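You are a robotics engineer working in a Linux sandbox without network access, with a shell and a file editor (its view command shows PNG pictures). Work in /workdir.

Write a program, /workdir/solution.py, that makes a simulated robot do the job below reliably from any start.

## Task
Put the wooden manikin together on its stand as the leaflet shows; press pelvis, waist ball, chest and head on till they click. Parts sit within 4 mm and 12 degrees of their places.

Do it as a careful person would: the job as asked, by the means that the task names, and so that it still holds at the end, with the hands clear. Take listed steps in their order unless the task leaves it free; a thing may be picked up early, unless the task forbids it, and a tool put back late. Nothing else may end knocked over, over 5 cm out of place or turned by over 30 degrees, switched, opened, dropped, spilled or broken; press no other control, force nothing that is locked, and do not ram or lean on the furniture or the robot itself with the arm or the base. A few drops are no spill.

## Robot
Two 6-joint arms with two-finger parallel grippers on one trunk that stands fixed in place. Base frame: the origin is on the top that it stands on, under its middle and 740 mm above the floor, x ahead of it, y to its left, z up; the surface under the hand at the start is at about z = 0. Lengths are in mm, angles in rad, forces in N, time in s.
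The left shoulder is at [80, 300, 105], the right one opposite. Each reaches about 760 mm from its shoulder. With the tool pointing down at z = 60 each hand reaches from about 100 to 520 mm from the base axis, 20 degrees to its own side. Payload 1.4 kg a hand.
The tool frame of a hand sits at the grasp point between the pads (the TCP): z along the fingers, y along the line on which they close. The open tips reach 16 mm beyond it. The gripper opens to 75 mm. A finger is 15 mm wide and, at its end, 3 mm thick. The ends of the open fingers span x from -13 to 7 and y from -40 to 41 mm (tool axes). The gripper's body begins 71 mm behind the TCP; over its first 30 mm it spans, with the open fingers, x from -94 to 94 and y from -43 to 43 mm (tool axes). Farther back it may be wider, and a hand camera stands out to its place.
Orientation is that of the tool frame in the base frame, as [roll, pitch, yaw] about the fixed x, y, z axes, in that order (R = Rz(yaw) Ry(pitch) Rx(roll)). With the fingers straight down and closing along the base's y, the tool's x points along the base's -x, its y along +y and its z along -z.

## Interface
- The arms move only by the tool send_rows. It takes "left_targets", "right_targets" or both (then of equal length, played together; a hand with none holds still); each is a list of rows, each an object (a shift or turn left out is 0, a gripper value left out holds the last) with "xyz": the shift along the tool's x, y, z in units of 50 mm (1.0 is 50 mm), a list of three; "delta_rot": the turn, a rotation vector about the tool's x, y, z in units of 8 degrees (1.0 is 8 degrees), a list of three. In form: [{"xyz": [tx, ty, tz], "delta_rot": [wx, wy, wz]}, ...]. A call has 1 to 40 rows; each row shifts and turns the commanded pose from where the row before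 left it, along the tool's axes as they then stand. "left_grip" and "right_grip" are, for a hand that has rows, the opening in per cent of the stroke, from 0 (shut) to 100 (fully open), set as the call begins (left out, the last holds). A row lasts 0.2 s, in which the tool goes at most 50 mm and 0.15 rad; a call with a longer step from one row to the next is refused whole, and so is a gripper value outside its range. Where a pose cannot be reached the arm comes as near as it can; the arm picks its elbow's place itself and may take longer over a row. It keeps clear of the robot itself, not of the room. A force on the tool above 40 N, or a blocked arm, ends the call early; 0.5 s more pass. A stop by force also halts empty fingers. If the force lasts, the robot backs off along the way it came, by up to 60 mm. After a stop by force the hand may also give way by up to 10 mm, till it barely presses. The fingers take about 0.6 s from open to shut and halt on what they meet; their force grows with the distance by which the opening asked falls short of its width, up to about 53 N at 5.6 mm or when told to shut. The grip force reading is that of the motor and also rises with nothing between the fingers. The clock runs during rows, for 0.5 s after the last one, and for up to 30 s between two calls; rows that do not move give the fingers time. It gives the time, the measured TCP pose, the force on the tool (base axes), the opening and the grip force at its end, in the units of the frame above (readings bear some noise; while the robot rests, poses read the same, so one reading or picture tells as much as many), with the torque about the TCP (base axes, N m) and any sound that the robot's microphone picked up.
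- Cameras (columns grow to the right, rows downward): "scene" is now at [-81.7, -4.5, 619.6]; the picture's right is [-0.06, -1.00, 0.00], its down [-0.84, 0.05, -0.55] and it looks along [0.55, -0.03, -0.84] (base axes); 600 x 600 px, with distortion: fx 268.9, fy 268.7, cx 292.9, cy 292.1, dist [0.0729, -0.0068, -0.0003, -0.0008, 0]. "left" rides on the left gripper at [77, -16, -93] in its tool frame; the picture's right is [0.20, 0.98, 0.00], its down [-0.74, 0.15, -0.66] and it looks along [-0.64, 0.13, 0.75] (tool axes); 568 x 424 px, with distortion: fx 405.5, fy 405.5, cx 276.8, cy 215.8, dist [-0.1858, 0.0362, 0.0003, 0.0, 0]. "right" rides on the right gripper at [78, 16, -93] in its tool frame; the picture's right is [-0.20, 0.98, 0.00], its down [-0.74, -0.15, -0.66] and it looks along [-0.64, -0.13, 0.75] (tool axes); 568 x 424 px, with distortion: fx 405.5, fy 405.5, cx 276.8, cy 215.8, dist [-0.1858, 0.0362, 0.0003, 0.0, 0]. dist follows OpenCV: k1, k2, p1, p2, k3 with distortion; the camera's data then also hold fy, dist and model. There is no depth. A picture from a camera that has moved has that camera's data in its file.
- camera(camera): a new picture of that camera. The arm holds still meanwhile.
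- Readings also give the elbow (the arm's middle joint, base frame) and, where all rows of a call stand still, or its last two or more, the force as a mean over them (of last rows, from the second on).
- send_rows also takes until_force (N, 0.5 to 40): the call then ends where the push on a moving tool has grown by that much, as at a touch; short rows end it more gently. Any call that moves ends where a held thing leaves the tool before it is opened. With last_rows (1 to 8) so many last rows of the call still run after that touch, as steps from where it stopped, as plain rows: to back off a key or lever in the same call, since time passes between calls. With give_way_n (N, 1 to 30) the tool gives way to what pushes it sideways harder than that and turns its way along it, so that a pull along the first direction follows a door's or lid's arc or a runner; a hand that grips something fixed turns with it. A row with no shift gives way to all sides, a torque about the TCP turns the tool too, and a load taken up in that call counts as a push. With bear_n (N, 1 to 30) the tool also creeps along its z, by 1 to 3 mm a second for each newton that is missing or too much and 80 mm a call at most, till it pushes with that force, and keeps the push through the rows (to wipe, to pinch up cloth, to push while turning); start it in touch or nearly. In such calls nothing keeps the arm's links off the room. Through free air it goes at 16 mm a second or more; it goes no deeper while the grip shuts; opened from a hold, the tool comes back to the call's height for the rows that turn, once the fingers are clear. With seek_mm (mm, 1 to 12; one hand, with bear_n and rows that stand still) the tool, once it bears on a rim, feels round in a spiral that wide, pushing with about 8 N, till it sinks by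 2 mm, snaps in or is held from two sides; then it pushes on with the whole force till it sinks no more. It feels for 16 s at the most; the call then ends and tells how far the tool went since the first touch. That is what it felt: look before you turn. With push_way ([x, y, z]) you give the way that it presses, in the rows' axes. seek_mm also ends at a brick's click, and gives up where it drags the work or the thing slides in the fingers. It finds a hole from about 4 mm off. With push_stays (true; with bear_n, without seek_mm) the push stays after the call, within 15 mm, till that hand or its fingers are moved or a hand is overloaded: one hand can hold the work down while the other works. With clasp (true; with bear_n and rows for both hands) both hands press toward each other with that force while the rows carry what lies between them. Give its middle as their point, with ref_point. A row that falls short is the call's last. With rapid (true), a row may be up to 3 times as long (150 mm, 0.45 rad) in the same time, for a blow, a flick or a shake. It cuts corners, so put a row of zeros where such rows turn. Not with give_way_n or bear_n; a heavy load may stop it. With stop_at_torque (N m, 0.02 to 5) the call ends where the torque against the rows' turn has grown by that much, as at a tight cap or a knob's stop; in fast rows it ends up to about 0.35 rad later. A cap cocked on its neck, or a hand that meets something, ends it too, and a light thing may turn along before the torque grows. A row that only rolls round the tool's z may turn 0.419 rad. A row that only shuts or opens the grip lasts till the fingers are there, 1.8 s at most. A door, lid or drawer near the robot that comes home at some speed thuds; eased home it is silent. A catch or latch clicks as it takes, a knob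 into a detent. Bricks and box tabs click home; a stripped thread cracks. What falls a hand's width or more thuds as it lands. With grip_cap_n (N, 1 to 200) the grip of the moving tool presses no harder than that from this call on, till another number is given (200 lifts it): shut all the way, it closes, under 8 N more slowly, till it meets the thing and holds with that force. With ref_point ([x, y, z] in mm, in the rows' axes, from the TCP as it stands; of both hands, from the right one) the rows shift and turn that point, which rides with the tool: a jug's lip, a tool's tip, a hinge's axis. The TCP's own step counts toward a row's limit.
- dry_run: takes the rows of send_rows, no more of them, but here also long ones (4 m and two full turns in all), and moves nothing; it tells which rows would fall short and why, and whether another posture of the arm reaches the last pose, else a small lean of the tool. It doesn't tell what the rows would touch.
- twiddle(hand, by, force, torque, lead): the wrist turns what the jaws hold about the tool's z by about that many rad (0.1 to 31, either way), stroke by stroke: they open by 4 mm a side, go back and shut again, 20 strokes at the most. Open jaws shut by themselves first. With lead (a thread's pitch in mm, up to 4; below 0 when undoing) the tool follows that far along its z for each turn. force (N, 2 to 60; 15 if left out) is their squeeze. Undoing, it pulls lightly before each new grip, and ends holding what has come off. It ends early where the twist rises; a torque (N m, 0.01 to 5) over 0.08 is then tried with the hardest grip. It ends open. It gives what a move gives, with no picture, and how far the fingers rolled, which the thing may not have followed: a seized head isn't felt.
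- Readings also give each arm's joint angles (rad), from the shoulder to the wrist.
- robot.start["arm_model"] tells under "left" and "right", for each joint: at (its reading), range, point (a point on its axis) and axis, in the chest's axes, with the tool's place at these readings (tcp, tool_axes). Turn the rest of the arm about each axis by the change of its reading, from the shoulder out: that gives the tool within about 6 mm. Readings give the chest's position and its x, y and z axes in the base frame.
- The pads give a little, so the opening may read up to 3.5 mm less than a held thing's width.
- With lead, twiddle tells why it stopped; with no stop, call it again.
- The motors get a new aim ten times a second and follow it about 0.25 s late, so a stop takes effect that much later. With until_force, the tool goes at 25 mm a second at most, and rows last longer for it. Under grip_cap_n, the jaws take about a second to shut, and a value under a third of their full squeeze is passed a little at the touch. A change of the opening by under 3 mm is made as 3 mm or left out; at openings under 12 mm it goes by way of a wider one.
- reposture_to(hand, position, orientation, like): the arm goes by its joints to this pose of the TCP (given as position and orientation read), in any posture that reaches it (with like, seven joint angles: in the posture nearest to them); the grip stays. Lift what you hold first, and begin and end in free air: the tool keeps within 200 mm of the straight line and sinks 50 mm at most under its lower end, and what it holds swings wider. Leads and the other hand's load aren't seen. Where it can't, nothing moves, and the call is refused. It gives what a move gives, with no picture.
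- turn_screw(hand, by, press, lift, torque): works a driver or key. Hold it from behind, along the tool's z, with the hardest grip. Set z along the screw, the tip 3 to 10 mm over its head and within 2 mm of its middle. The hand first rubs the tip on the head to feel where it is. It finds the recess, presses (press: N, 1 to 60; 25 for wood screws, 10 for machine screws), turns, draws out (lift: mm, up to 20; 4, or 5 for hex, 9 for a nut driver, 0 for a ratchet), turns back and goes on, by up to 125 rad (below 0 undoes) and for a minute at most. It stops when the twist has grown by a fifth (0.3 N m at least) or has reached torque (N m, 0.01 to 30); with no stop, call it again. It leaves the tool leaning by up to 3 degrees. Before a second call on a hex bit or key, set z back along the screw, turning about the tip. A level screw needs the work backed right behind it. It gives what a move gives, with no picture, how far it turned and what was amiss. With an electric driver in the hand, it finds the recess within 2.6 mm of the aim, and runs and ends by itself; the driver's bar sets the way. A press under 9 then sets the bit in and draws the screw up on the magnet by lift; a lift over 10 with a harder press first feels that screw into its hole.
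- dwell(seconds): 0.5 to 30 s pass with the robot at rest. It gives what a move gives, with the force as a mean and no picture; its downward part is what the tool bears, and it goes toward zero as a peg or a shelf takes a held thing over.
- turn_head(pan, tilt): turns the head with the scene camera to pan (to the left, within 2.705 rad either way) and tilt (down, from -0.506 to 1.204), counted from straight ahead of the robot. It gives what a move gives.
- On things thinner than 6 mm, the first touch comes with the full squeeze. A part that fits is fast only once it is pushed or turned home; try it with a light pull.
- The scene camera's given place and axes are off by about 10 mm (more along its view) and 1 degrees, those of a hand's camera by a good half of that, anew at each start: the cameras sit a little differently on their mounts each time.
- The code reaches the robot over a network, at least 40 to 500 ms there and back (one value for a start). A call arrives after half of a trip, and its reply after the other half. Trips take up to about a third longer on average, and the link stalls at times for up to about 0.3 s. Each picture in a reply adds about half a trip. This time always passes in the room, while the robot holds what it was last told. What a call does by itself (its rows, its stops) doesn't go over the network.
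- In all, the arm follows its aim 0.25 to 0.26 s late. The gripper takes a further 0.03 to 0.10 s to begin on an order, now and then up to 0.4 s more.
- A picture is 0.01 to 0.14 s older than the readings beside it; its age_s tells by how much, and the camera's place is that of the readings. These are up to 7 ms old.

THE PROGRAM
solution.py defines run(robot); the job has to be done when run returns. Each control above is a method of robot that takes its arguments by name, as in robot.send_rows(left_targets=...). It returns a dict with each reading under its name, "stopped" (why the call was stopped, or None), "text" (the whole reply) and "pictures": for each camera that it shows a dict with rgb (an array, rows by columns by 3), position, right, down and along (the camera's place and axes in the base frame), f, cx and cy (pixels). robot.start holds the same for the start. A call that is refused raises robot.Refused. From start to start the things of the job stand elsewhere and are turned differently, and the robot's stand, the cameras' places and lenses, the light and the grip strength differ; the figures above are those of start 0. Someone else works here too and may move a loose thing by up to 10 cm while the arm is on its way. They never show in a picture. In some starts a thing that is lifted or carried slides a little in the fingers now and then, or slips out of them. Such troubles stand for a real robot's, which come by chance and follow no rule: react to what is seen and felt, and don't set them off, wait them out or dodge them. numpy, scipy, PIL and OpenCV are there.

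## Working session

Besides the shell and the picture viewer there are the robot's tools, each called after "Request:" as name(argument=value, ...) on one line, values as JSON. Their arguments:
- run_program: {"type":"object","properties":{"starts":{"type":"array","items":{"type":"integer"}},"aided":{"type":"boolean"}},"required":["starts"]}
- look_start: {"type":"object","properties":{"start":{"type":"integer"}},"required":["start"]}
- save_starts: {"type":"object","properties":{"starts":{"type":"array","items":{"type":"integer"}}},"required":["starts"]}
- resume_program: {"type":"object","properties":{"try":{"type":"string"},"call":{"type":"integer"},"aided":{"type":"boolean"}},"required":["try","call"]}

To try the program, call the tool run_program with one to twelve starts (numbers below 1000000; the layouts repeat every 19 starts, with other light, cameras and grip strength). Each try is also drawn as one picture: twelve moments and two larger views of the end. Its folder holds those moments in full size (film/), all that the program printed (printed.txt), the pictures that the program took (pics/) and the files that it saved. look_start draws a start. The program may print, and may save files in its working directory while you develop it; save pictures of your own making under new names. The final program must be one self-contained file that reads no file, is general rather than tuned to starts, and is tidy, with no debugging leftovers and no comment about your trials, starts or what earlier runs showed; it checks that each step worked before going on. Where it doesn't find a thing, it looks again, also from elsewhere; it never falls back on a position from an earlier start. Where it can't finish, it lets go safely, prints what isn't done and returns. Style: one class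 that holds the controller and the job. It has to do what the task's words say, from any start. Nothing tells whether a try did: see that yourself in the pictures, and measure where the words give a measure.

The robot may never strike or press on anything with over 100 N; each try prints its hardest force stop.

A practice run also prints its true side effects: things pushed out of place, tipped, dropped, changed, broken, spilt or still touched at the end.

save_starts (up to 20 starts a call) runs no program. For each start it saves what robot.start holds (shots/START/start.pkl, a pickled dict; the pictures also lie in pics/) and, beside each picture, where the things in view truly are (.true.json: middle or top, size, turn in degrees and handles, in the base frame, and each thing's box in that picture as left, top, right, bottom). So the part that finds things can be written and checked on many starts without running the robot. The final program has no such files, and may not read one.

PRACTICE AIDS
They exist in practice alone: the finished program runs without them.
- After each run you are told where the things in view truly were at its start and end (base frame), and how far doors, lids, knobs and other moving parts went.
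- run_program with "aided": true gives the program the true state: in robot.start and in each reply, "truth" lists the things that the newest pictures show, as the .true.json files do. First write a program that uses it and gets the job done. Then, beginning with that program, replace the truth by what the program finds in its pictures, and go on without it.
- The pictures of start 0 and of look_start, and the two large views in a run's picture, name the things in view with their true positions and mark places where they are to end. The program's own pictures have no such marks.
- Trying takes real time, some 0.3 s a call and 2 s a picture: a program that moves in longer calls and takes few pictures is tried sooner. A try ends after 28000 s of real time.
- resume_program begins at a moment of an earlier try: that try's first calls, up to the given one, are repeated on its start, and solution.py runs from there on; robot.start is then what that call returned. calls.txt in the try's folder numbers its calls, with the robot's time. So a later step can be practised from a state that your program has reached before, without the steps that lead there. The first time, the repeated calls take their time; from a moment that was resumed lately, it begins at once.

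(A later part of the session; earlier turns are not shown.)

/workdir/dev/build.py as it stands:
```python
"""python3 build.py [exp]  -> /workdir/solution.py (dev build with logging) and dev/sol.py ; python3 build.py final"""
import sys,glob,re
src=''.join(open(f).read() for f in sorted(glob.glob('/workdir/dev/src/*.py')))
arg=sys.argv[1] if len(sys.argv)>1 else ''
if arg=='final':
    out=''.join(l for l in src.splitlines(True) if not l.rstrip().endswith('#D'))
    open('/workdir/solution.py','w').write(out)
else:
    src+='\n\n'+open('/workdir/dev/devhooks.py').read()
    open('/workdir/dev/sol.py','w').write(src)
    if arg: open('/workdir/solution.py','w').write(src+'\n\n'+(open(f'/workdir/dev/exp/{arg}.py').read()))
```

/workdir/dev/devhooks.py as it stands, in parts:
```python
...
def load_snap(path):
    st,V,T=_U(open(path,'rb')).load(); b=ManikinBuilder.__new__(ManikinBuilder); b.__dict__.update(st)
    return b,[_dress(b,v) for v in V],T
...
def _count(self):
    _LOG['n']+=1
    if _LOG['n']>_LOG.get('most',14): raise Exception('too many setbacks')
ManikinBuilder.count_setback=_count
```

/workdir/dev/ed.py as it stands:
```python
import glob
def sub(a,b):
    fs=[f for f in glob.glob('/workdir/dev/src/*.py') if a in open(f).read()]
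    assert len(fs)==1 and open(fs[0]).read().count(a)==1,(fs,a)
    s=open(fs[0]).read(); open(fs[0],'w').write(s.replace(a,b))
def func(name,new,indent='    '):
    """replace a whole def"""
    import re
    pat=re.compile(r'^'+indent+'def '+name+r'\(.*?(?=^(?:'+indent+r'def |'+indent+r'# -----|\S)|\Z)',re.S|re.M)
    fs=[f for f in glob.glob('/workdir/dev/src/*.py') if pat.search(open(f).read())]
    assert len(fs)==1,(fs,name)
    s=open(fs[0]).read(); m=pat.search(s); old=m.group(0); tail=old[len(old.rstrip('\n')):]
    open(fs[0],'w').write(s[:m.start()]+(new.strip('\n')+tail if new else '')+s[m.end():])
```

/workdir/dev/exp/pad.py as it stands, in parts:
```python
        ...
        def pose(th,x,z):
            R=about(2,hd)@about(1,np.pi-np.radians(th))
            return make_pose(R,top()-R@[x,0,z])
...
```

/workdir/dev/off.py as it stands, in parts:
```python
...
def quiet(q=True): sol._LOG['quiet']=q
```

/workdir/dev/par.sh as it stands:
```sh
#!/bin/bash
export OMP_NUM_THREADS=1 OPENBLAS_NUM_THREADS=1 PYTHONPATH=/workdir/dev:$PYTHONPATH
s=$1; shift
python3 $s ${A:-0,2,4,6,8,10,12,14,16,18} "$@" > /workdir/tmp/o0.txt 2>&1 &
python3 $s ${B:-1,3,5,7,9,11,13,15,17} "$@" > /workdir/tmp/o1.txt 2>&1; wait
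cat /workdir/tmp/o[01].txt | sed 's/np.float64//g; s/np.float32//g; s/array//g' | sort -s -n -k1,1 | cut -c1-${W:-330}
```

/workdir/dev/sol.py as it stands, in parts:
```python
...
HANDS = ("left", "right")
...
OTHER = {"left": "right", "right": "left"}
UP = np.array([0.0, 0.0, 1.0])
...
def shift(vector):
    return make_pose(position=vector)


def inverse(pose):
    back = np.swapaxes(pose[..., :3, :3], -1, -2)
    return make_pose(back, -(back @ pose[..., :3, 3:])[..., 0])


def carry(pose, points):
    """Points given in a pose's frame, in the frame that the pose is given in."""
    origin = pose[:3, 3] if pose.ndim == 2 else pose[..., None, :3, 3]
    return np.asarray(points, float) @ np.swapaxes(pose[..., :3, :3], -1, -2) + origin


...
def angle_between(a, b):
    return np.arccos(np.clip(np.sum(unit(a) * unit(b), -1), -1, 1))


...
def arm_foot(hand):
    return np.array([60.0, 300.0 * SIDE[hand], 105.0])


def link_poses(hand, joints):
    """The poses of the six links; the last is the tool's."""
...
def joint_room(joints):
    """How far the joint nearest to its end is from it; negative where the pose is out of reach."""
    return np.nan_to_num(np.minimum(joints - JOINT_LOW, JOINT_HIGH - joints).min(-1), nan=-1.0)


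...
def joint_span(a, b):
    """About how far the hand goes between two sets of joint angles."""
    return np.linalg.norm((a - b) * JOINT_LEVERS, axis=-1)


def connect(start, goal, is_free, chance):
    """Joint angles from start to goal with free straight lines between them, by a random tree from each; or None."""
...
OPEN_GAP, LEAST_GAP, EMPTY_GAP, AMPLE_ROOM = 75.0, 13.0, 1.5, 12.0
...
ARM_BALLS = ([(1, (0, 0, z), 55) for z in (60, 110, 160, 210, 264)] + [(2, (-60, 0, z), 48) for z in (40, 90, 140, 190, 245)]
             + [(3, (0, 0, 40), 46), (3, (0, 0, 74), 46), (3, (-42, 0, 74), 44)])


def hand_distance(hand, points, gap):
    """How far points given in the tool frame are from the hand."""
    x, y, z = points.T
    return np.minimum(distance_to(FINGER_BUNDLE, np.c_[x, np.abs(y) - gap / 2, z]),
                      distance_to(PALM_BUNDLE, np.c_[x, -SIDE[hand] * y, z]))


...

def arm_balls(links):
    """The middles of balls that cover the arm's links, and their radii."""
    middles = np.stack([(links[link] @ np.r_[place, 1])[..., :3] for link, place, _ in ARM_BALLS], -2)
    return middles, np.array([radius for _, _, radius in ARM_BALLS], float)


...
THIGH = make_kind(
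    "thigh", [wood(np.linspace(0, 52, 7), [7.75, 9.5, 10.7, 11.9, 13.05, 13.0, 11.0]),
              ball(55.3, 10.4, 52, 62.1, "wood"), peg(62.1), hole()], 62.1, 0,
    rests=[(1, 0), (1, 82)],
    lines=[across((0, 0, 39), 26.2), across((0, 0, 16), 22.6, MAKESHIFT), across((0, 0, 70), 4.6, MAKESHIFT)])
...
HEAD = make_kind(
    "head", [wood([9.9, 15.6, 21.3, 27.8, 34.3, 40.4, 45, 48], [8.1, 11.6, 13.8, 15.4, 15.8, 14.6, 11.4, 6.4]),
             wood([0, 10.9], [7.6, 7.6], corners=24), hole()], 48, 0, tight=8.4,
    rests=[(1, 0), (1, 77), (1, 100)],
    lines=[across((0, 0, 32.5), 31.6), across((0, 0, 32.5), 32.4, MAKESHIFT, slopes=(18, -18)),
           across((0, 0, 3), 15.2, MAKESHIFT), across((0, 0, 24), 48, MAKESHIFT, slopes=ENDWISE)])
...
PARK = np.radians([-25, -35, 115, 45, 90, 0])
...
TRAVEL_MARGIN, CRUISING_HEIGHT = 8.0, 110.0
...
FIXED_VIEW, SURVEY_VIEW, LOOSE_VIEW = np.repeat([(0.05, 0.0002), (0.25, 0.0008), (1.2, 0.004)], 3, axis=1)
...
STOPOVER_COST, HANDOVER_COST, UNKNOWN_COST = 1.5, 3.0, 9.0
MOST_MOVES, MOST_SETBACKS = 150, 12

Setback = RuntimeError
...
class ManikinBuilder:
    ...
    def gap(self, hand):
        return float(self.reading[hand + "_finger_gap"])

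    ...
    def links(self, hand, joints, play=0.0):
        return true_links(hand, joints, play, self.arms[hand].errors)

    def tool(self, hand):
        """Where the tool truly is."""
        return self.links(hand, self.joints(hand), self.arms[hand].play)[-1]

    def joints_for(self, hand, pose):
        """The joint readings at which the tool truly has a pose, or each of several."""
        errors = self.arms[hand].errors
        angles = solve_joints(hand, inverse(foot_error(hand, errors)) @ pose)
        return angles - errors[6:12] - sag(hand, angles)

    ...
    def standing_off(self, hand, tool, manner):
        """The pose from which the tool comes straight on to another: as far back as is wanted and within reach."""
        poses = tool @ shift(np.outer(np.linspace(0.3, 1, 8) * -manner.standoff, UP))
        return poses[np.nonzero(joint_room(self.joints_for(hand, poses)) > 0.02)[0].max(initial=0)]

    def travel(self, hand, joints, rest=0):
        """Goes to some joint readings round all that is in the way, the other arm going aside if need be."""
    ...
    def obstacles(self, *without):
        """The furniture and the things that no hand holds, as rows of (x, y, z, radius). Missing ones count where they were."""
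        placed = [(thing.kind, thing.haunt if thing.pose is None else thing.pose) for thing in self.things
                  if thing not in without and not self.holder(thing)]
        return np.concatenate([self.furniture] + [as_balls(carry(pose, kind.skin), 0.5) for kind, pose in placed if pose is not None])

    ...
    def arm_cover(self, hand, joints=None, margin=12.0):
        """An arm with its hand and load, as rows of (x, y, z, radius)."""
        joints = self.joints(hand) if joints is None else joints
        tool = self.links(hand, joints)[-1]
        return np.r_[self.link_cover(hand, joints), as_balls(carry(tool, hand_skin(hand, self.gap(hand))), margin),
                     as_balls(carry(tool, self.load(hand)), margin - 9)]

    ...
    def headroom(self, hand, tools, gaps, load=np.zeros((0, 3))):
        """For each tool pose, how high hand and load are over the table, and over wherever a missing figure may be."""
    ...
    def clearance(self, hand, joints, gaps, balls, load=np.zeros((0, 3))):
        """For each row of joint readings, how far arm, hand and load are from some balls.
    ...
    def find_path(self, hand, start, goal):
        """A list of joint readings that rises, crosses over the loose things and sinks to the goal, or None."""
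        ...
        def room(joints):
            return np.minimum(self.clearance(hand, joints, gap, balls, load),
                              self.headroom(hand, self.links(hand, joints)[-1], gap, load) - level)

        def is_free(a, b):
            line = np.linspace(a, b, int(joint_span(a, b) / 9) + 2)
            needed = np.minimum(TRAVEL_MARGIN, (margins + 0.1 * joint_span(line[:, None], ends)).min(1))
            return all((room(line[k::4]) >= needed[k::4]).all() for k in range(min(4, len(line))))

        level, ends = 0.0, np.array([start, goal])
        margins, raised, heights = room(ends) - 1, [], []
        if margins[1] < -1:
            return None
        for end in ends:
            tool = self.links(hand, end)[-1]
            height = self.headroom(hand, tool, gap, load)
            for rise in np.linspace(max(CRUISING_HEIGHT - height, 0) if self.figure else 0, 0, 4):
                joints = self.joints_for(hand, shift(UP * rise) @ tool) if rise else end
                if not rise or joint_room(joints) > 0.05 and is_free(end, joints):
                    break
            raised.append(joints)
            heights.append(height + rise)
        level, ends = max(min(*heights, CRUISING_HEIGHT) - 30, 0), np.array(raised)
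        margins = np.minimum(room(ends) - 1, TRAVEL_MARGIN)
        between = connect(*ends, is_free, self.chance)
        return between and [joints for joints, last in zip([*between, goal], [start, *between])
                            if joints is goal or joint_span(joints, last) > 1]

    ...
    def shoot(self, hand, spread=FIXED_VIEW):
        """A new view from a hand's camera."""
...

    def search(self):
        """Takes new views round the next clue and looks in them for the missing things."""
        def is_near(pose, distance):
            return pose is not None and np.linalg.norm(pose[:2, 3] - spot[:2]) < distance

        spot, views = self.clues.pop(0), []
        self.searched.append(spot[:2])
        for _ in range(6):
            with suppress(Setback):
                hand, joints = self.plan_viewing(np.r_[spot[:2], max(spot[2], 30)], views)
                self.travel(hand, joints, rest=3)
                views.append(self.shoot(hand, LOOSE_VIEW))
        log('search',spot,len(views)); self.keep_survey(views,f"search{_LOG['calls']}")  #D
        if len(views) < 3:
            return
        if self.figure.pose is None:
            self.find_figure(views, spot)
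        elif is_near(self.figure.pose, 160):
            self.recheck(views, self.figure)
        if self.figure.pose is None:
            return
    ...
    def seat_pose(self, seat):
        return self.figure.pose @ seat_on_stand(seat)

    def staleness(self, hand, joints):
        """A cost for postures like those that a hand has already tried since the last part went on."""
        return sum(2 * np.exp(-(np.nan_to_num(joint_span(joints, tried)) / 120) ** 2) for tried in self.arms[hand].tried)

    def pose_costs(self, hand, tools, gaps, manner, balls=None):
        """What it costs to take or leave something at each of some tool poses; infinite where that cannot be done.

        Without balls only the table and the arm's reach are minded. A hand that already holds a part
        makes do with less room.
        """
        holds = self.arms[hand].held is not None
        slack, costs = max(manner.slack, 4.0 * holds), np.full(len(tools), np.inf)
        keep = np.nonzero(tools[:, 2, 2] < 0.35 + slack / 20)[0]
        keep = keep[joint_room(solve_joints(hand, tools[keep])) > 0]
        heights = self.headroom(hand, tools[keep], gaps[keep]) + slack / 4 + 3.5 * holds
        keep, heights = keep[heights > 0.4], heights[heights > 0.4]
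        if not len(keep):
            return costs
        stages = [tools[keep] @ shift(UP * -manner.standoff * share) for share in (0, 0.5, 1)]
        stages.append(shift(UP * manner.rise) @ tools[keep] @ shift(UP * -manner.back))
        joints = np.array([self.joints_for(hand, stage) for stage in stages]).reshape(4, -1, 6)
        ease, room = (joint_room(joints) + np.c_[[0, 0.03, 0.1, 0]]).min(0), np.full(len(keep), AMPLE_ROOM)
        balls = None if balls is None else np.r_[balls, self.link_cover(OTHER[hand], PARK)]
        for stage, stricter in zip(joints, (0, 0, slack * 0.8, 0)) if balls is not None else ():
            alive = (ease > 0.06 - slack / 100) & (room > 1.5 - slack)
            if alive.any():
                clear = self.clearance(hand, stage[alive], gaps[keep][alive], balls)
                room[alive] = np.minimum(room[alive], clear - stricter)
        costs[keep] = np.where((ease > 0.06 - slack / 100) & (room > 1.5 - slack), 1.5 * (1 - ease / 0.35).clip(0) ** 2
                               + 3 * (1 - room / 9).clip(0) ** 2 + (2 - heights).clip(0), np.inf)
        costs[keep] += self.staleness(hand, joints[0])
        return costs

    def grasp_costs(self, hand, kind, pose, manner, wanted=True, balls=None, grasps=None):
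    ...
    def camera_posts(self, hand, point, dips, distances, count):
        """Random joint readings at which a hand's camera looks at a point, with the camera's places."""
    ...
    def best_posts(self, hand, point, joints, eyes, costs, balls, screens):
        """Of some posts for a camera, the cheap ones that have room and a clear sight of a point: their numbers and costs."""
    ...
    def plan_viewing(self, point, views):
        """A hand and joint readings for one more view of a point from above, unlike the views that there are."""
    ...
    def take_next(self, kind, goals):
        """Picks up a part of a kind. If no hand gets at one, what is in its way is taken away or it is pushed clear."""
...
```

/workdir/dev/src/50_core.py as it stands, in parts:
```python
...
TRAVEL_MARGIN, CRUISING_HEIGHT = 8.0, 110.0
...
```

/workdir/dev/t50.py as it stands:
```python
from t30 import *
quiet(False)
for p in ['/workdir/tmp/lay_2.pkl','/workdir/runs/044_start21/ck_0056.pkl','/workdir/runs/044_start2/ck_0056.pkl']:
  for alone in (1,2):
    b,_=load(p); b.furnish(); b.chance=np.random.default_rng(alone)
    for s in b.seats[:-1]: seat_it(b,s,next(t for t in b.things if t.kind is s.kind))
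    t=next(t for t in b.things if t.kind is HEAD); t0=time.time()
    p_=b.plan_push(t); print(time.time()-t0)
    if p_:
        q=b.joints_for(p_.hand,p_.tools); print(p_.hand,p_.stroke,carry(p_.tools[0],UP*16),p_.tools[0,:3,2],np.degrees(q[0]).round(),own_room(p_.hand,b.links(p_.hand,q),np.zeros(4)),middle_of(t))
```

```bash
cd /workdir/dev; cat > e70.py <<'E'
from ed import *
sub('''        spot, views = self.clues.pop(0), []
        self.searched.append(spot[:2])
        for _ in range(6):
            with suppress(Setback):
                hand, joints = self.plan_viewing(np.r_[spot[:2], max(spot[2], 30)], views)
                self.travel(hand, joints, rest=3)
                views.append(self.shoot(hand, LOOSE_VIEW))
''','''        spot = self.clues.pop(0)
        self.searched.append(spot[:2])
        views = self.views_round(np.r_[spot[:2], max(spot[2], 30)])
''')
sub('''    def search(self):
''','''    def views_round(self, point):
        """Up to six views of a point from different sides."""
        views, eyes = [], []
        for _ in range(10):
            with suppress(Setback):
                hand, joints, eye = self.plan_viewing(point, eyes)
                eyes.append(eye)
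                self.travel(hand, joints, rest=3)
                views.append(self.shoot(hand, LOOSE_VIEW))
            if len(views) == 6:
                break
        return views

    def search(self):
''')
func('plan_viewing','''    def plan_viewing(self, point, earlier):
        """A hand, its joint readings and its camera's place for a view of a point from above, unlike some earlier places."""
        offers = []
        for hand in HANDS:
            joints, eyes = self.camera_posts(hand, point, (0.6, 1.45), (270, 380), 6000)
            costs = (joint_span(joints, self.joints(hand)) / 1200 + (self.arms[hand].held is not None)
                     + (1 - self.headroom(hand, self.links(hand, joints)[-1], OPEN_GAP) / CRUISING_HEIGHT).clip(0) * 5)
            for eye in earlier:
                costs += 3 * np.exp(-(angle_between(eyes - point, eye - point) / 0.5) ** 2)
            offers += [(costs[k], hand, joints[k], eyes[k])
                       for k in self.best_posts(hand, point, joints, eyes, costs, self.obstacles(), [])[:1]]
        if not offers:
            raise Setback("no camera gets a view")
        return min(offers, key=lambda offer: offer[0])[1:]
''')
sub('''            height = self.headroom(hand, tool, gap, load)
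            for rise in np.linspace(max(CRUISING_HEIGHT - height, 0) if self.figure else 0, 0, 4):
                joints = self.joints_for(hand, shift(UP * rise) @ tool) if rise else end
                if not rise or joint_room(joints) > 0.05 and is_free(end, joints):
                    break
            raised.append(joints)
            heights.append(height + rise)
        level, ends = max(min(*heights, CRUISING_HEIGHT) - 30, 0), np.array(raised)
''','''            rise = CRUISING_HEIGHT - self.headroom(hand, tool, gap, load) if self.figure else 0
            ways = np.r_[np.outer([1, 2 / 3, 1 / 3], UP * rise), np.outer([-60, -35], tool[:3, 2])]
            ways_out = self.joints_for(hand, shift(ways) @ tool) if rise > 0 else ()
            raised.append(next((joints for joints in ways_out if joint_room(joints) > 0.05 and is_free(end, joints)), end))
        ends = np.array(raised)
        level = np.clip(self.headroom(hand, self.links(hand, ends)[-1], gap, load).min(), 30, CRUISING_HEIGHT) - 30
''')
sub("margins, raised, heights = room(ends) - 1, [], []","margins, raised = room(ends) - 1, []")
sub('''def arm_balls(links):
''','''def guard_room(hand, joints, gaps):
    """For each row of joint readings, how far the hand is from the box round the arm's foot that the robot keeps it out of."""
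    points = carry(inverse(link_poses(hand, joints)[-1]), arm_foot(hand) + GUARDED_EDGES)
    return hand_distance(hand, points.reshape(-1, 3), np.repeat(gaps, len(GUARDED_EDGES))).reshape(points.shape[:2]).min(1)


def arm_balls(links):
''')
sub('''             + [(3, (0, 0, 40), 46), (3, (0, 0, 74), 46), (3, (-42, 0, 74), 44)])
''','''             + [(3, (0, 0, 40), 46), (3, (0, 0, 74), 46), (3, (-42, 0, 74), 44)])
GUARDED_EDGES = np.array(list(product((-32, -11, 11, 32), (-100, 100), (-50,))), float)
''')
sub('''        costs[keep] += self.staleness(hand, joints[0])
        return costs
''','''        alive = np.isfinite(costs[keep])
        keep, joints = keep[alive], joints[0, alive]
        if len(keep):
            costs[keep] += self.staleness(hand, joints) + 6 * (1 - guard_room(hand, joints, gaps[keep]) / 25).clip(0)
        return costs
''')
sub("MOST_MOVES, MOST_SETBACKS = 150, 12","MOST_MOVES, MOST_SETBACKS = 200, 20")
E
python3 e70.py; sed -i "s/_LOG.get('most',14)/_LOG.get('most',24)/" devhooks.py; python3 build.py main; cat > t66.py <<'E'
from t30 import *
quiet(False)
for c in (302,303):
    b,_,_=load_snap(f'/workdir/runs/049_start60/ck_{c:04d}.pkl'); got=[]; b.pick=got.append
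    seats=[s for s in b.seats if s.pose is None and s.kind is THIGH]
    b.arms['left'].tried=[]
    b.take_next(THIGH,[b.seat_pose(s) for s in seats]); p=got[0]; t0=time.time()
    for q in (PARK,b.joints_for('left',b.standing_off('left',p.thing.pose@p.grasp,p.manner))):
        path=b.find_path('left',b.joints('left'),q); print(path and [b.links('left',j)[-1][:3,3].round() for j in path],time.time()-t0)
    print(guard_room(p.hand,b.joints_for(p.hand,p.thing.pose@p.grasp)[None],np.array([41.])))
b,_,_=load_snap('/workdir/runs/049_start97/ck_0524.pkl'); got=[]; b.pick=got.append
for k in range(3):
    b.take_next(HEAD,[b.seat_pose(b.seats[-1])]); p=got[-1]; q=b.joints_for(p.hand,p.thing.pose@p.grasp); b.arms[p.hand].tried.append(q)
    print(np.degrees(q),guard_room(p.hand,q[None],np.array([40.])))
E
./r t66.py & ./r t50.py > ../tmp/o50.txt; wait; cat ../tmp/o50.txt
```

```text
PLAN thigh left fit 15 1.25 [205.6  149.77   9.48] 26.2 [-7.78  1.65 39.84] [ 0.97 -0.21 -0.1 ]
None 2.5533227920532227
None 5.42423939704895
[25.12]
PLAN thigh left fit 15 1.25 [205.6  149.77   9.48] 26.2 [-7.78  1.65 39.84] [ 0.97 -0.21 -0.1 ]
[array([252., 209., 171.]), array([301., 413., 249.]), array([301., 413., 249.])] 1.5539839267730713
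None 5.172771215438843
[25.12]
PLAN head right put down 8 11.24 [ 128.57 -241.5     7.56] 31.6 [-9.99 -4.45 33.65] [ 0.91  0.4  -0.1 ]
[ 38.93  -7.27 141.35  67.37  92.86  67.2 ] [22.59]
PLAN head right put down 8 12.9 [ 128.57 -241.5     7.56] 31.6 [-10.05  -4.47  32.5 ] [ 0.91  0.41 -0.  ]
[ 33.36  -4.24 141.1   67.06  89.91  62.23] [27.59]
PLAN head right fit 8 13.4 [ 128.57 -241.5     7.56] 31.6 [-9.99 -4.45 33.65] [ 0.91  0.4  -0.1 ]
[ 68.92 -11.7  141.42  69.33  80.1  -85.51] [1.53]
push options 3 7.0
14.800567150115967
right [  0. 100.   0.] [ 128.69 -301.03   11.78] [-0.55  0.01 -0.84] [ 15.  -4. 141.  72.  83. -80.] [-0.84  2.03 13.43 33.84] [ 119.9  -268.12   13.6 ]
push options 1 10.76
14.934462785720825
right [  0. 100.   0.] [ 127.76 -308.05    8.61] [-0.53 -0.29 -0.79] [  2.  -6. 142.  75. 107. 103.] [-2.36 -1.45  7.39 25.09] [ 119.9  -268.12   13.6 ]
push options 3 6.99
14.7845778465271
right [  0. 100.   0.] [ 128.2  -301.46   11.15] [-0.55  0.01 -0.84] [ 14.  -4. 141.  71.  83. -79.] [-0.81  2.   12.22 32.64] [ 119.41 -268.45   12.95]
push options 2 12.2
13.80714201927185
right [  0. 100.   0.] [ 127.39 -292.72    4.64] [-0.54 -0.1  -0.84] [ 24.  -4. 142.  70.  83. -83.] [-2.75  0.32  9.44 37.08] [ 119.41 -268.45   12.95]
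push options 3 6.56
18.980331897735596
right [  0. 100.   0.] [ 128.71 -301.22   11.67] [-0.55  0.01 -0.84] [ 15.  -4. 141.  71.  83. -80.] [-0.52  2.32 12.87 33.26] [ 119.92 -268.27   13.45]
push options 3 10.69
22.494401216506958
right [  0. 100.   0.] [ 127.79 -308.23    8.49] [-0.53 -0.29 -0.79] [  2.  -6. 142.  74. 107. 103.] [-1.98 -1.11  6.88 24.54] [ 119.92 -268.27   13.45]
```

```bash
cd /workdir/dev; cat > t67.py <<'E'
from t30 import *
b,_,_=load_snap(f'/workdir/runs/049_start60/ck_0302.pkl'); h='left'; tool=b.tool(h); balls=np.r_[b.obstacles(),b.arm_cover('right')]; g=b.gap(h)
print(tool,b.arms[h].barred)
for way in (UP,-tool[:3,2]):
    q=b.joints_for(h,shift(np.outer(np.arange(0,61,5),way))@tool)
    print(joint_room(q),b.clearance(h,q,g,balls),joint_span(q,q[0]),sep='\n')
    print(b.clearance(h,np.linspace(q[0],q[-1],13),g,balls))
E
./r t67.py
```

```text
[[  0.97   0.08   0.21 165.09]
 [  0.1   -0.99  -0.07 148.56]
 [  0.21   0.09  -0.97  29.16]
 [  0.     0.     0.     1.  ]] []
[0.35 0.35 0.35 0.35 0.35 0.35 0.35 0.35 0.35 0.35 0.35 0.35 0.35]
[ 6.64  6.73  7.25  7.29  9.09 11.34 12.   12.   12.   12.   12.   12.   12.  ]
[  0.    10.32  20.47  30.48  40.36  50.12  59.79  69.37  78.88  88.33  97.73 107.1  116.44]
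[ 6.64  6.07  6.06  6.32  7.78 10.7  12.   12.   12.   12.   12.   12.   12.  ]
[0.35 0.36 0.37 0.37 0.38 0.38 0.39 0.4  0.4  0.41 0.41 0.39 0.36]
[ 6.64  6.64  7.03  8.18  9.95 12.   12.   12.   12.   12.   12.   12.   12.  ]
[  0.    11.1   22.02  32.76  43.35  53.8   64.13  74.35  84.47  94.51 104.48 114.39 124.25]
[ 6.64  6.46  6.55  7.22  8.9  11.25 12.   12.   12.   12.   12.   12.   12.  ]
```

```bash
cd /workdir/dev; cat > e71.py <<'E'
from ed import *
func('find_path','''    def find_path(self, hand, start, goal):
        """A list of joint readings that rises, crosses over the loose things and sinks to the goal, or None."""
        balls = np.r_[self.obstacles(), self.arm_cover(OTHER[hand])]
        gap, load = self.gap(hand), self.load(hand)

        def height(joints):
            return self.headroom(hand, self.links(hand, joints)[-1], gap, load)

        def room(joints):
            return np.minimum(self.clearance(hand, joints, gap, balls, load), height(joints) - level)

        def is_free(a, b, widening=0.1):
            line = np.linspace(a, b, int(joint_span(a, b) / 9) + 2)
            needed = np.minimum(TRAVEL_MARGIN, (margins + widening * joint_span(line[:, None], ends)).min(1))
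            return all((room(line[k::4]) >= needed[k::4]).all() for k in range(min(4, len(line))))

        def way_out(end):
            """From a low end the hand rises straight up, or else draws back along its fingers."""
            tool, rise = self.links(hand, end)[-1], CRUISING_HEIGHT - height(end)
            if self.figure and rise > 0:
                for way, widening in [(UP * rise * share, 0.1) for share in (1, 2 / 3, 1 / 3)] + [(-40 * tool[:3, 2], 0.02)]:
                    joints = self.joints_for(hand, shift(way) @ tool)
                    if joint_room(joints) > 0.05 and is_free(end, joints, widening):
                        return joints
            return end

        level, ends = 0.0, np.array([start, goal])
        margins = room(ends) - 1
        if margins[1] < -1:
            return None
        ends = np.array([way_out(start), way_out(goal)])
        level = np.clip(height(ends).min(), 30, CRUISING_HEIGHT) - 30
        margins = np.minimum(room(ends) - 1, TRAVEL_MARGIN)
        between = connect(*ends, is_free, self.chance)
        return between and [joints for joints, last in zip([*between, goal], [start, *between])
                            if joints is goal or joint_span(joints, last) > 1]
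''')
E
python3 e71.py; python3 build.py main; ./r t66.py | head -8; tail -5 src/50_core.py; cat src/25_kinds.py
```

```text
PLAN thigh left fit 15 1.25 [205.6  149.77   9.48] 26.2 [-7.78  1.65 39.84] [ 0.97 -0.21 -0.1 ]
[array([157., 152.,  68.]), array([301., 413., 249.]), array([301., 413., 249.])] 0.11673355102539062
[array([157., 152.,  68.]), array([168., 142., 129.]), array([168., 142.,  62.])] 0.20773029327392578
[25.12]
PLAN thigh left fit 15 1.25 [205.6  149.77   9.48] 26.2 [-7.78  1.65 39.84] [ 0.97 -0.21 -0.1 ]
[array([157., 152.,  68.]), array([301., 413., 249.]), array([301., 413., 249.])] 0.10320210456848145
[array([157., 152.,  68.]), array([168., 142., 129.]), array([168., 142.,  62.])] 0.19334053993225098
[25.12]
        level = np.clip(height(ends).min(), 30, CRUISING_HEIGHT) - 30
        margins = np.minimum(room(ends) - 1, TRAVEL_MARGIN)
        between = connect(*ends, is_free, self.chance)
        return between and [joints for joints, last in zip([*between, goal], [start, *between])
                            if joints is goal or joint_span(joints, last) > 1]


# ---------------------------------------------------------------- the kit

BOARD_HALF, BOARD_TOP = np.array([250.0, 310.0]), 9.0
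# The leaflet's face lies at x = foot + lean * z from the board's middle.
LEAFLET_FOOT, LEAFLET_LEAN, LEAFLET_HALF, LEAFLET_TOP = 43.0, 0.73, 212.0, 280.0
BOARD_PINS = np.array([(-100, 178), (-100, 118), (-180, 178), (-180, 118), (-180, -122), (-180, -193)])
LEG_SPREAD, ARM_SPREAD, PEG_LENGTH, ROD_TOP = 19.0, 22.0, 10.8, 168.6
LIMB = make_pose(about(0, 0.128), (0, 20.8, -0.9))                # an arm's shoulder, from the top of its pin
ARM_DROOP = make_pose(about(0, -0.05), (0, 0, 0.3))               # how an arm hangs in the play of its pin


def wood(heights, *radii, **options):
    return loft(np.column_stack([heights, *radii]), "wood", **options)


def peg(base, radius=2.28):
    return loft([(base + 0.05, radius), (base + PEG_LENGTH - 1, radius), (base + PEG_LENGTH, radius - 0.7)], "steel", corners=16)


def hole(middle=0.0, radius=2.7):
    return loft([(-0.1, radius), (-0.02, radius)], "hole", (0, middle, 0), corners=12)


def square(middle, half, heights, stuff):
    return block((-half, half), (middle - half, middle + half), heights, stuff)


def sole():
    arc = np.linspace(0, np.pi / 2, 7)
    return solid([(way * (end - radius + (radius - bevel) * np.cos(a)), side * (9.3 - radius + (radius - bevel) * np.sin(a)), z)
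                  for z, bevel in ((0, 0.7), (0.7, 0), (9.4, 0), (10.1, 0.7))
                  for way, end, radius in ((-1, 33.4, 8.1), (1, 11.8, 5.5)) for side in (1, -1) for a in arc], "wood")


def arm_pieces():
    """A bridge with a square pin under it, and the limb that hangs from its end."""
    limb = [ball(0, 9.3, -10, 10, "wood"), wood([-4, -19.9, -35.7, -51.5], [7.3, 8.3, 7.4, 5.7], corners=20),
            ball(-54.5, 6.4, -58.5, -50.5, "wood"), wood([-57.5, -70.8, -84.2, -97.5], [5.8, 6.8, 5.2, 4.2], corners=20),
            wood([-96.5, -105.7, -115, -120.8], [4.9, 7.6, 6.4, 2.7], [3.8, 4.2, 3.6, 1.5], corners=20)]
    return [bevelled((-6.2, 6.2), (-4.2, 20.8), (0, 6.2), "wood"), bevelled((-3, 3), (-3, 3), (-10.5, 1), "steel"),
            *(solid(carry(LIMB, piece.points), "wood") for piece in limb)]


def across(place, width, worth=0.0, headings=(0,), slopes=(0,), frame=np.eye(4)):
    """Lines through a place along which the fingers may close on a part; headings and slopes are in degrees."""
    return [Record(frame=frame @ make_pose(about(2, np.radians(heading)) @ about(0, np.radians(slope)), place),
                   width=width, worth=worth) for heading, slope in product(headings, slopes)]


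def make_grasps(points, lines):
    """The tool poses round some lines in which the closing fingers meet the part nowhere else.

    Some of them come again with the hand leaning to a side, for a part that lies close by something.
    """
    angles, depths = (part.ravel() for part in np.meshgrid(np.arange(0, 360, 6), [1, 5, 8, 11]))
    turns, backs = make_pose(about(1, np.radians(angles))), shift(np.outer(-depths, UP))
    holds = np.interp(depths, [1, 5, 8, 11], [0, -0.1, -0.5, -1.2])
    poses, widths, worth, fit = [np.zeros((0, 4, 4))], [], [], []
    for line in lines:
        local = carry(inverse(line.frame), points)
        beyond = np.abs(local[:, 1]) - line.width / 2
        local[(beyond > 0.3) & (beyond < 10), 1] = line.width / 2 + 2
        local = local[(beyond > 0.3) | (np.linalg.norm(local, axis=1) > 50)]
        clear = np.array([hand_distance("left", carry(inverse(tool), local), line.width + 1.4).min(initial=1) > 0.4
                          for tool in turns @ backs])
        for lean in (0, 0.3, -0.3) if line.width > THIN else (0,):
            taken = clear & (depths > 5) & (angles % 12 == 0) if lean else clear
            poses.append(line.frame @ turns[taken] @ make_pose(about(0, lean)) @ backs[taken])
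            widths += [line.width + 4 * abs(lean)] * taken.sum()
            worth += list(line.worth + holds[taken] - 25 * abs(lean))
            fit += [line.worth > MAKESHIFT and not lean] * taken.sum()
    return Record(poses=np.concatenate(poses), widths=np.array(widths), worth=np.array(worth), fit=np.array(fit))


def make_kind(name, pieces, height, symmetry=1, rests=(), lines=(), tight=0.0):
    """A kind of thing. Its symmetry about z is 1, 2 or 0 for round; its rests are (axis, degrees) from upright.

    A part that is pressed on till it clicks is tight on its peg over the last so many millimetres.
    """
    points = np.concatenate([piece.points for piece in pieces])
    low, high = points.min(0), points.max(0)
    fine, spins, core = skin(pieces, 4), symmetry or 30, None
    if rests:
        core = np.stack(np.meshgrid(*map(np.arange, low + 1, high, [4] * 3)), -1).reshape(-1, 3)
        core = core[distance_to(bundle(pieces, [0] * len(pieces)), core) < 0]
    return Record(name=name, pieces=pieces, height=height, symmetry=symmetry, tight=tight, points=points,
                  middle=(low + high) / 2, radius=np.linalg.norm(points - (low + high) / 2, axis=1).max(),
                  rests=[about(axis, np.radians(degrees)) for axis, degrees in rests],
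                  spins=make_pose(about(2, np.arange(spins) * 2 * np.pi / spins)),
                  wooden=np.array([piece.stuff == "wood" for piece in pieces]),
                  core=core, skin=fine, rough_skin=skin(pieces, 9), grasps=make_grasps(skin(pieces, 2.5) if lines else fine, sum(lines, [])))


MAKESHIFT = -1.5                    # the worth of a grasp that will do to shift a part but not to fit it
THIN = 6.0                          # a grasp that is narrower than this is on a peg
BOTH_WAYS, ALL_ROUND, ENDWISE = (0, 180), range(0, 360, 15), (90, -90)
FORE_AND_AFT = [way * heading for heading in range(50, 131, 8) for way in (1, -1)]
FOOT = make_kind(
    "foot", [sole(), ball(15.6, 7.7, 10.1, 20.1, "wood"), peg(20.1, 2.2), square(0, 3.3, (-0.1, -0.02), "hole")], 20.1,
    rests=[(0, 0), (0, 90), (0, -90), (1, 90), (1, -150)],
    lines=[*(across((x, 0, z), 18.6, 2.2 - 0.2 * z, BOTH_WAYS) for x, z in product((-21, -8, 5), (6, 9, 12))),
           *(across((-10.8, 0, z), 45.2, 1.4 - 0.2 * z, (90, -90)) for z in (6, 9, 12)),
           across((0, 0, 26), 4.4, 0.2, ALL_ROUND), across((0, 0, 29), 4.4, 0.0, ALL_ROUND),
           across((-23, 0, 5), 10.1, MAKESHIFT, slopes=ENDWISE), across((0, 0, 16), 15.4, MAKESHIFT, ALL_ROUND[::2])])
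SHIN = make_kind(
    "shin", [wood(np.linspace(0, 47.5, 7), [6.4, 7.3, 8.45, 9.45, 10.35, 10.2, 8.7]),
             ball(52.6, 8.7, 47.5, 58.1, "wood"), peg(58.1), hole()], 58.1, 0,
    rests=[(1, 0), (1, 84)],
    lines=[across((0, 0, 35), 20.8), across((0, 0, 53), 17.4, -1.2), across((0, 0, 14), 18, MAKESHIFT)])
THIGH = make_kind(
    "thigh", [wood(np.linspace(0, 52, 7), [7.75, 9.5, 10.7, 11.9, 13.05, 13.0, 11.0]),
              ball(55.3, 10.4, 52, 62.1, "wood"), peg(62.1), hole()], 62.1, 0,
    rests=[(1, 0), (1, 82)],
    lines=[across((0, 0, 39), 26.2), across((0, 0, 16), 22.6, MAKESHIFT), across((0, 0, 70), 4.6, MAKESHIFT)])
PELVIS = make_kind(
    "pelvis", [wood([0, 7.1, 12, 17.8, 25.6, 29.7], [17.8, 19.3, 19.05, 18.15, 15.1, 10.6],
                    [28.3, 31.2, 30.6, 29.4, 24.4, 16.5], power=2.7, corners=48),
               peg(29.7), hole(0, 2.2), hole(LEG_SPREAD, 3), hole(-LEG_SPREAD, 3)], 30.4, 2, tight=2.5,
    rests=[(1, 0), (1, 90), (1, 140)],
    lines=[across((0, 0, 9), 38.6, 0, [90]), across((0, 0, 13), 38.6, -0.4, [90]),
           across((0, 0, 9), 62.2, -0.7), across((0, 0, 13), 62.2, -1.1),
           across((0, 11, 14.85), 29.7, MAKESHIFT, slopes=ENDWISE), across((0, 0, 37.5), 4.6, MAKESHIFT, ALL_ROUND[:12:2])])
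WAIST = make_kind(
    "waist ball", [ball(11.4, 15, 0, 22.2, "wood"), peg(22.2), hole()], 22.5, 0, tight=2.5,
    rests=[(1, 0), (1, 70), (1, 125)],
    lines=[across((0, 0, 11.4), 30), across((0, 0, 14.5), 30, -0.4),
           across((0, 0, 11.4), 30, MAKESHIFT, slopes=(25, -25)), across((0, 0, 30), 4.6, MAKESHIFT)])
CHEST = make_kind(
    "chest", [wood([0, 8.8, 17.6, 27, 36.3, 44.6, 51.9], [12, 15, 16.7, 18.5, 19.2, 19.4, 17.8],
                   [19.1, 23.5, 26.2, 29.1, 30.3, 31.3, 28.9], power=2.75, corners=48),
              peg(51.9), hole(), *(square(y, 3.1, (51.9, 52), "hole") for y in (ARM_SPREAD, -ARM_SPREAD))], 52.2, 2, tight=2.5,
    rests=[(1, 0), (1, 85), (1, 145), (0, 75)],
    lines=[across((0, 0, 39), 38.8, 0, [90]), across((0, 0, 42), 62.6, -0.3),
           across((0, 13, 26), 51.9, MAKESHIFT, slopes=ENDWISE), across((9.5, 0, 26), 51.9, MAKESHIFT, slopes=ENDWISE),
           across((0, 0, 59.5), 4.6, MAKESHIFT - 1, ALL_ROUND[:12:2])])
HEAD = make_kind(
    "head", [wood([9.9, 15.6, 21.3, 27.8, 34.3, 40.4, 45, 48], [8.1, 11.6, 13.8, 15.4, 15.8, 14.6, 11.4, 6.4]),
             wood([0, 10.9], [7.6, 7.6], corners=24), hole()], 48, 0, tight=8.4,
    rests=[(1, 0), (1, 77), (1, 100)],
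    lines=[across((0, 0, 32.5), 31.6), across((0, 0, 32.5), 32.4, MAKESHIFT, slopes=(18, -18)),
           across((0, 0, 3), 15.2, MAKESHIFT), across((0, 0, 24), 48, MAKESHIFT, slopes=ENDWISE)])
ARM = make_kind(
    "arm", arm_pieces(), 9, rests=[(1, 90), (1, -90)],
    lines=[across((0, 6, 3.5), 12.4, 0.2, (90, -90)), across((0, 0, 0), 18.6, -0.2, FORE_AND_AFT[4:-4], (0, 12, -12), LIMB),
           across((0, 0, 0), 18.6, -0.6, FORE_AND_AFT[4:-4], (24, -24), LIMB),
           across((0, 0, -21), 16.6, -0.6, [*FORE_AND_AFT, *BOTH_WAYS], frame=LIMB),
           across((0, 0, -34), 15.8, -1.2, [*FORE_AND_AFT, *BOTH_WAYS], frame=LIMB),
           across((0, 0, -71), 13.6, MAKESHIFT, ALL_ROUND[::2], frame=LIMB)])
STAND = make_kind("stand", [loft([(0, 59.8), (13.9, 59.8), (17.8, 55.9)], "black", corners=72),
                            loft([(17.8, 1.85), (ROD_TOP, 1.85)], "steel", corners=12),
                            *(square(y, 2.8, (17.8, 25.8), "steel") for y in (LEG_SPREAD, -LEG_SPREAD))], 17.8, 2)
POST = make_kind("post", [square(0, 7.8, (0, 134), "wood")], 134)
LOOSE_KINDS = (FOOT, FOOT, SHIN, SHIN, THIGH, THIGH, PELVIS, WAIST, CHEST, HEAD)


def figure_kind(seats):
    """The kind of thing that the stand is with the parts that are on their seats."""
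    more = [solid(carry(seat.pose, piece.points), piece.stuff) for seat in seats if seat.pose is not None
            for piece in seat.kind.pieces if piece.middle[2] > 0 or piece.stuff != "hole"]
    return make_kind(STAND.name, STAND.pieces + more, STAND.height)


def make_thing(kind, pose=None):
    """A thing in the room. Its pose is None while it is not known; its haunt is where it was last known to rest.

    It counts as faint once it has been taken for gone though it had not moved.
    """
    return Record(identity=object(), kind=kind, pose=pose, haunt=None, faint=False, support=0.0, seen=0, stopovers=0)


def expect(thing, spreads, pose=None, frame=None):
    """Says where the next fit expects a thing, with the spreads of its place (x and y, z) and turn (tilt, yaw).

    The spreads hold at the thing's origin in the base axes, or else in the given frame.
    """
    flat, height, tilt, yaw = spreads
    thing.pose = thing.prior = thing.pose if pose is None else pose
    frame = shift(thing.pose[:3, 3]) if frame is None else frame
    change = np.kron(np.eye(2), frame[:3, :3].T)
    change[:3, 3:] = frame[:3, :3].T @ cross_matrix(thing.pose[:3, 3] - frame[:3, 3])
    thing.firmness = change.T / np.array([flat, flat, height, tilt, tilt, yaw]) ** 2 @ change
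    return thing


def upright(pose, height):
    return make_pose(about(2, heading_of(pose)), (*pose[:2, 3], height))


def middle_of(thing):
    return carry(thing.pose, thing.kind.middle)


def resting(kind, rotation, place):
    """The pose of a thing that rests, so turned, on a place."""
    return make_pose(rotation, place - np.r_[(rotation @ kind.middle)[:2], (kind.points @ rotation[2]).min()])


def headings(kind, rest, count):
    """A resting thing turned about the vertical in so many steps, less those in which it looks the same."""
    different = (1, count, count // 2)[kind.symmetry] if rest[2, 2] > 0.99 else count
    return about(2, np.arange(different) * 2 * np.pi / count) @ rest


def nearest_spin(kind, pose, like):
    """Of the poses in which a thing looks as it does in this one, the one that is turned most like another."""
    if kind.symmetry:
        poses = pose @ kind.spins
        return poses[(poses[:, :3, :3] * like[:3, :3]).sum((1, 2)).argmax()]
    return make_pose(turn(np.cross(like[:3, 2], pose[:3, 2]) / np.sinc(angle_between(like[:3, 2], pose[:3, 2]) / np.pi))
                     @ like[:3, :3], pose[:3, 3])


def make_seats():
    """The parts' seats in the leaflet's order. A seat's pose, in the stand's frame, is None till it is filled."""
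    def seat(name, kind, under, offset=0.0, lead=PEG_LENGTH):
        return Record(name=name, kind=kind, under=under, offset=offset, lead=lead, pose=None, fast=False)

    base = Record(kind=STAND, pose=np.eye(4))
    feet = [seat(hand + " foot", FOOT, base, SIDE[hand] * LEG_SPREAD, 8.0) for hand in HANDS]
    shins = [seat(hand + " shin", SHIN, foot) for hand, foot in zip(HANDS, feet)]
    thighs = [seat(hand + " thigh", THIGH, shin) for hand, shin in zip(HANDS, shins)]
    pelvis = seat("pelvis", PELVIS, thighs[0])
    waist = seat("waist ball", WAIST, pelvis)
    chest = seat("chest", CHEST, waist)
    arms = [seat(hand + " arm", ARM, chest, SIDE[hand] * ARM_SPREAD) for hand in HANDS]
    return [*feet, *shins, *thighs, pelvis, waist, chest, *arms, seat("head", HEAD, chest)]


def seat_on_stand(seat):
    """Where a part belongs in the stand's frame, going by the part that it rests on. The pelvis goes by the rod."""
    pose = seat.under.pose @ shift((0, seat.offset, seat.under.kind.height))
    if seat.kind is PELVIS:
        return shift(UP * (pose[2, 3] + 0.3))
    if seat.offset:
        return pose @ make_pose(about(2, np.pi * (seat.kind is ARM and seat.offset < 0)))
    return pose @ make_pose(about(2, -heading_of(pose)))
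```

```bash
cd /workdir/dev; python3 build.py main; (A=3,2 B=16 timeout 550 ./par.sh t30.py 2>&1 | tail -8)
```

```text
    self.send(hand, [], 1, **{hand + "_grip": float(100 * gap / OPEN_GAP)}, **options)
    ~~~~~~~~~^^^^^^^^^^^^^^^^^^^^^^^^^^^^^^^^^^^^^^^^^^^^^^^^^^^^^^^^^^^^^^^^^^^^^^^^^
  File "/workdir/dev/sol.py", line 1026, in send
    self.reading = self.robot.send_rows(**{hand + "_targets": rows}, **options)
                   ^^^^^^^^^^^^^^^^^^^^
AttributeError: 'Still' object has no attribute 'send_rows'
3 14 95 s foR3 foL4> foL2 shR1 shL1 thL1 thR2 peR1 waR5> waR1 chR2 arL3 arR4 heR0
16 18 154 s foL5> foL2 foL11> foL12> foL8> foR2 shR1 shL1 thL1 thL1 peR6> peL1 waL2 chR4> chL0 arL2 arR5 heR0
```

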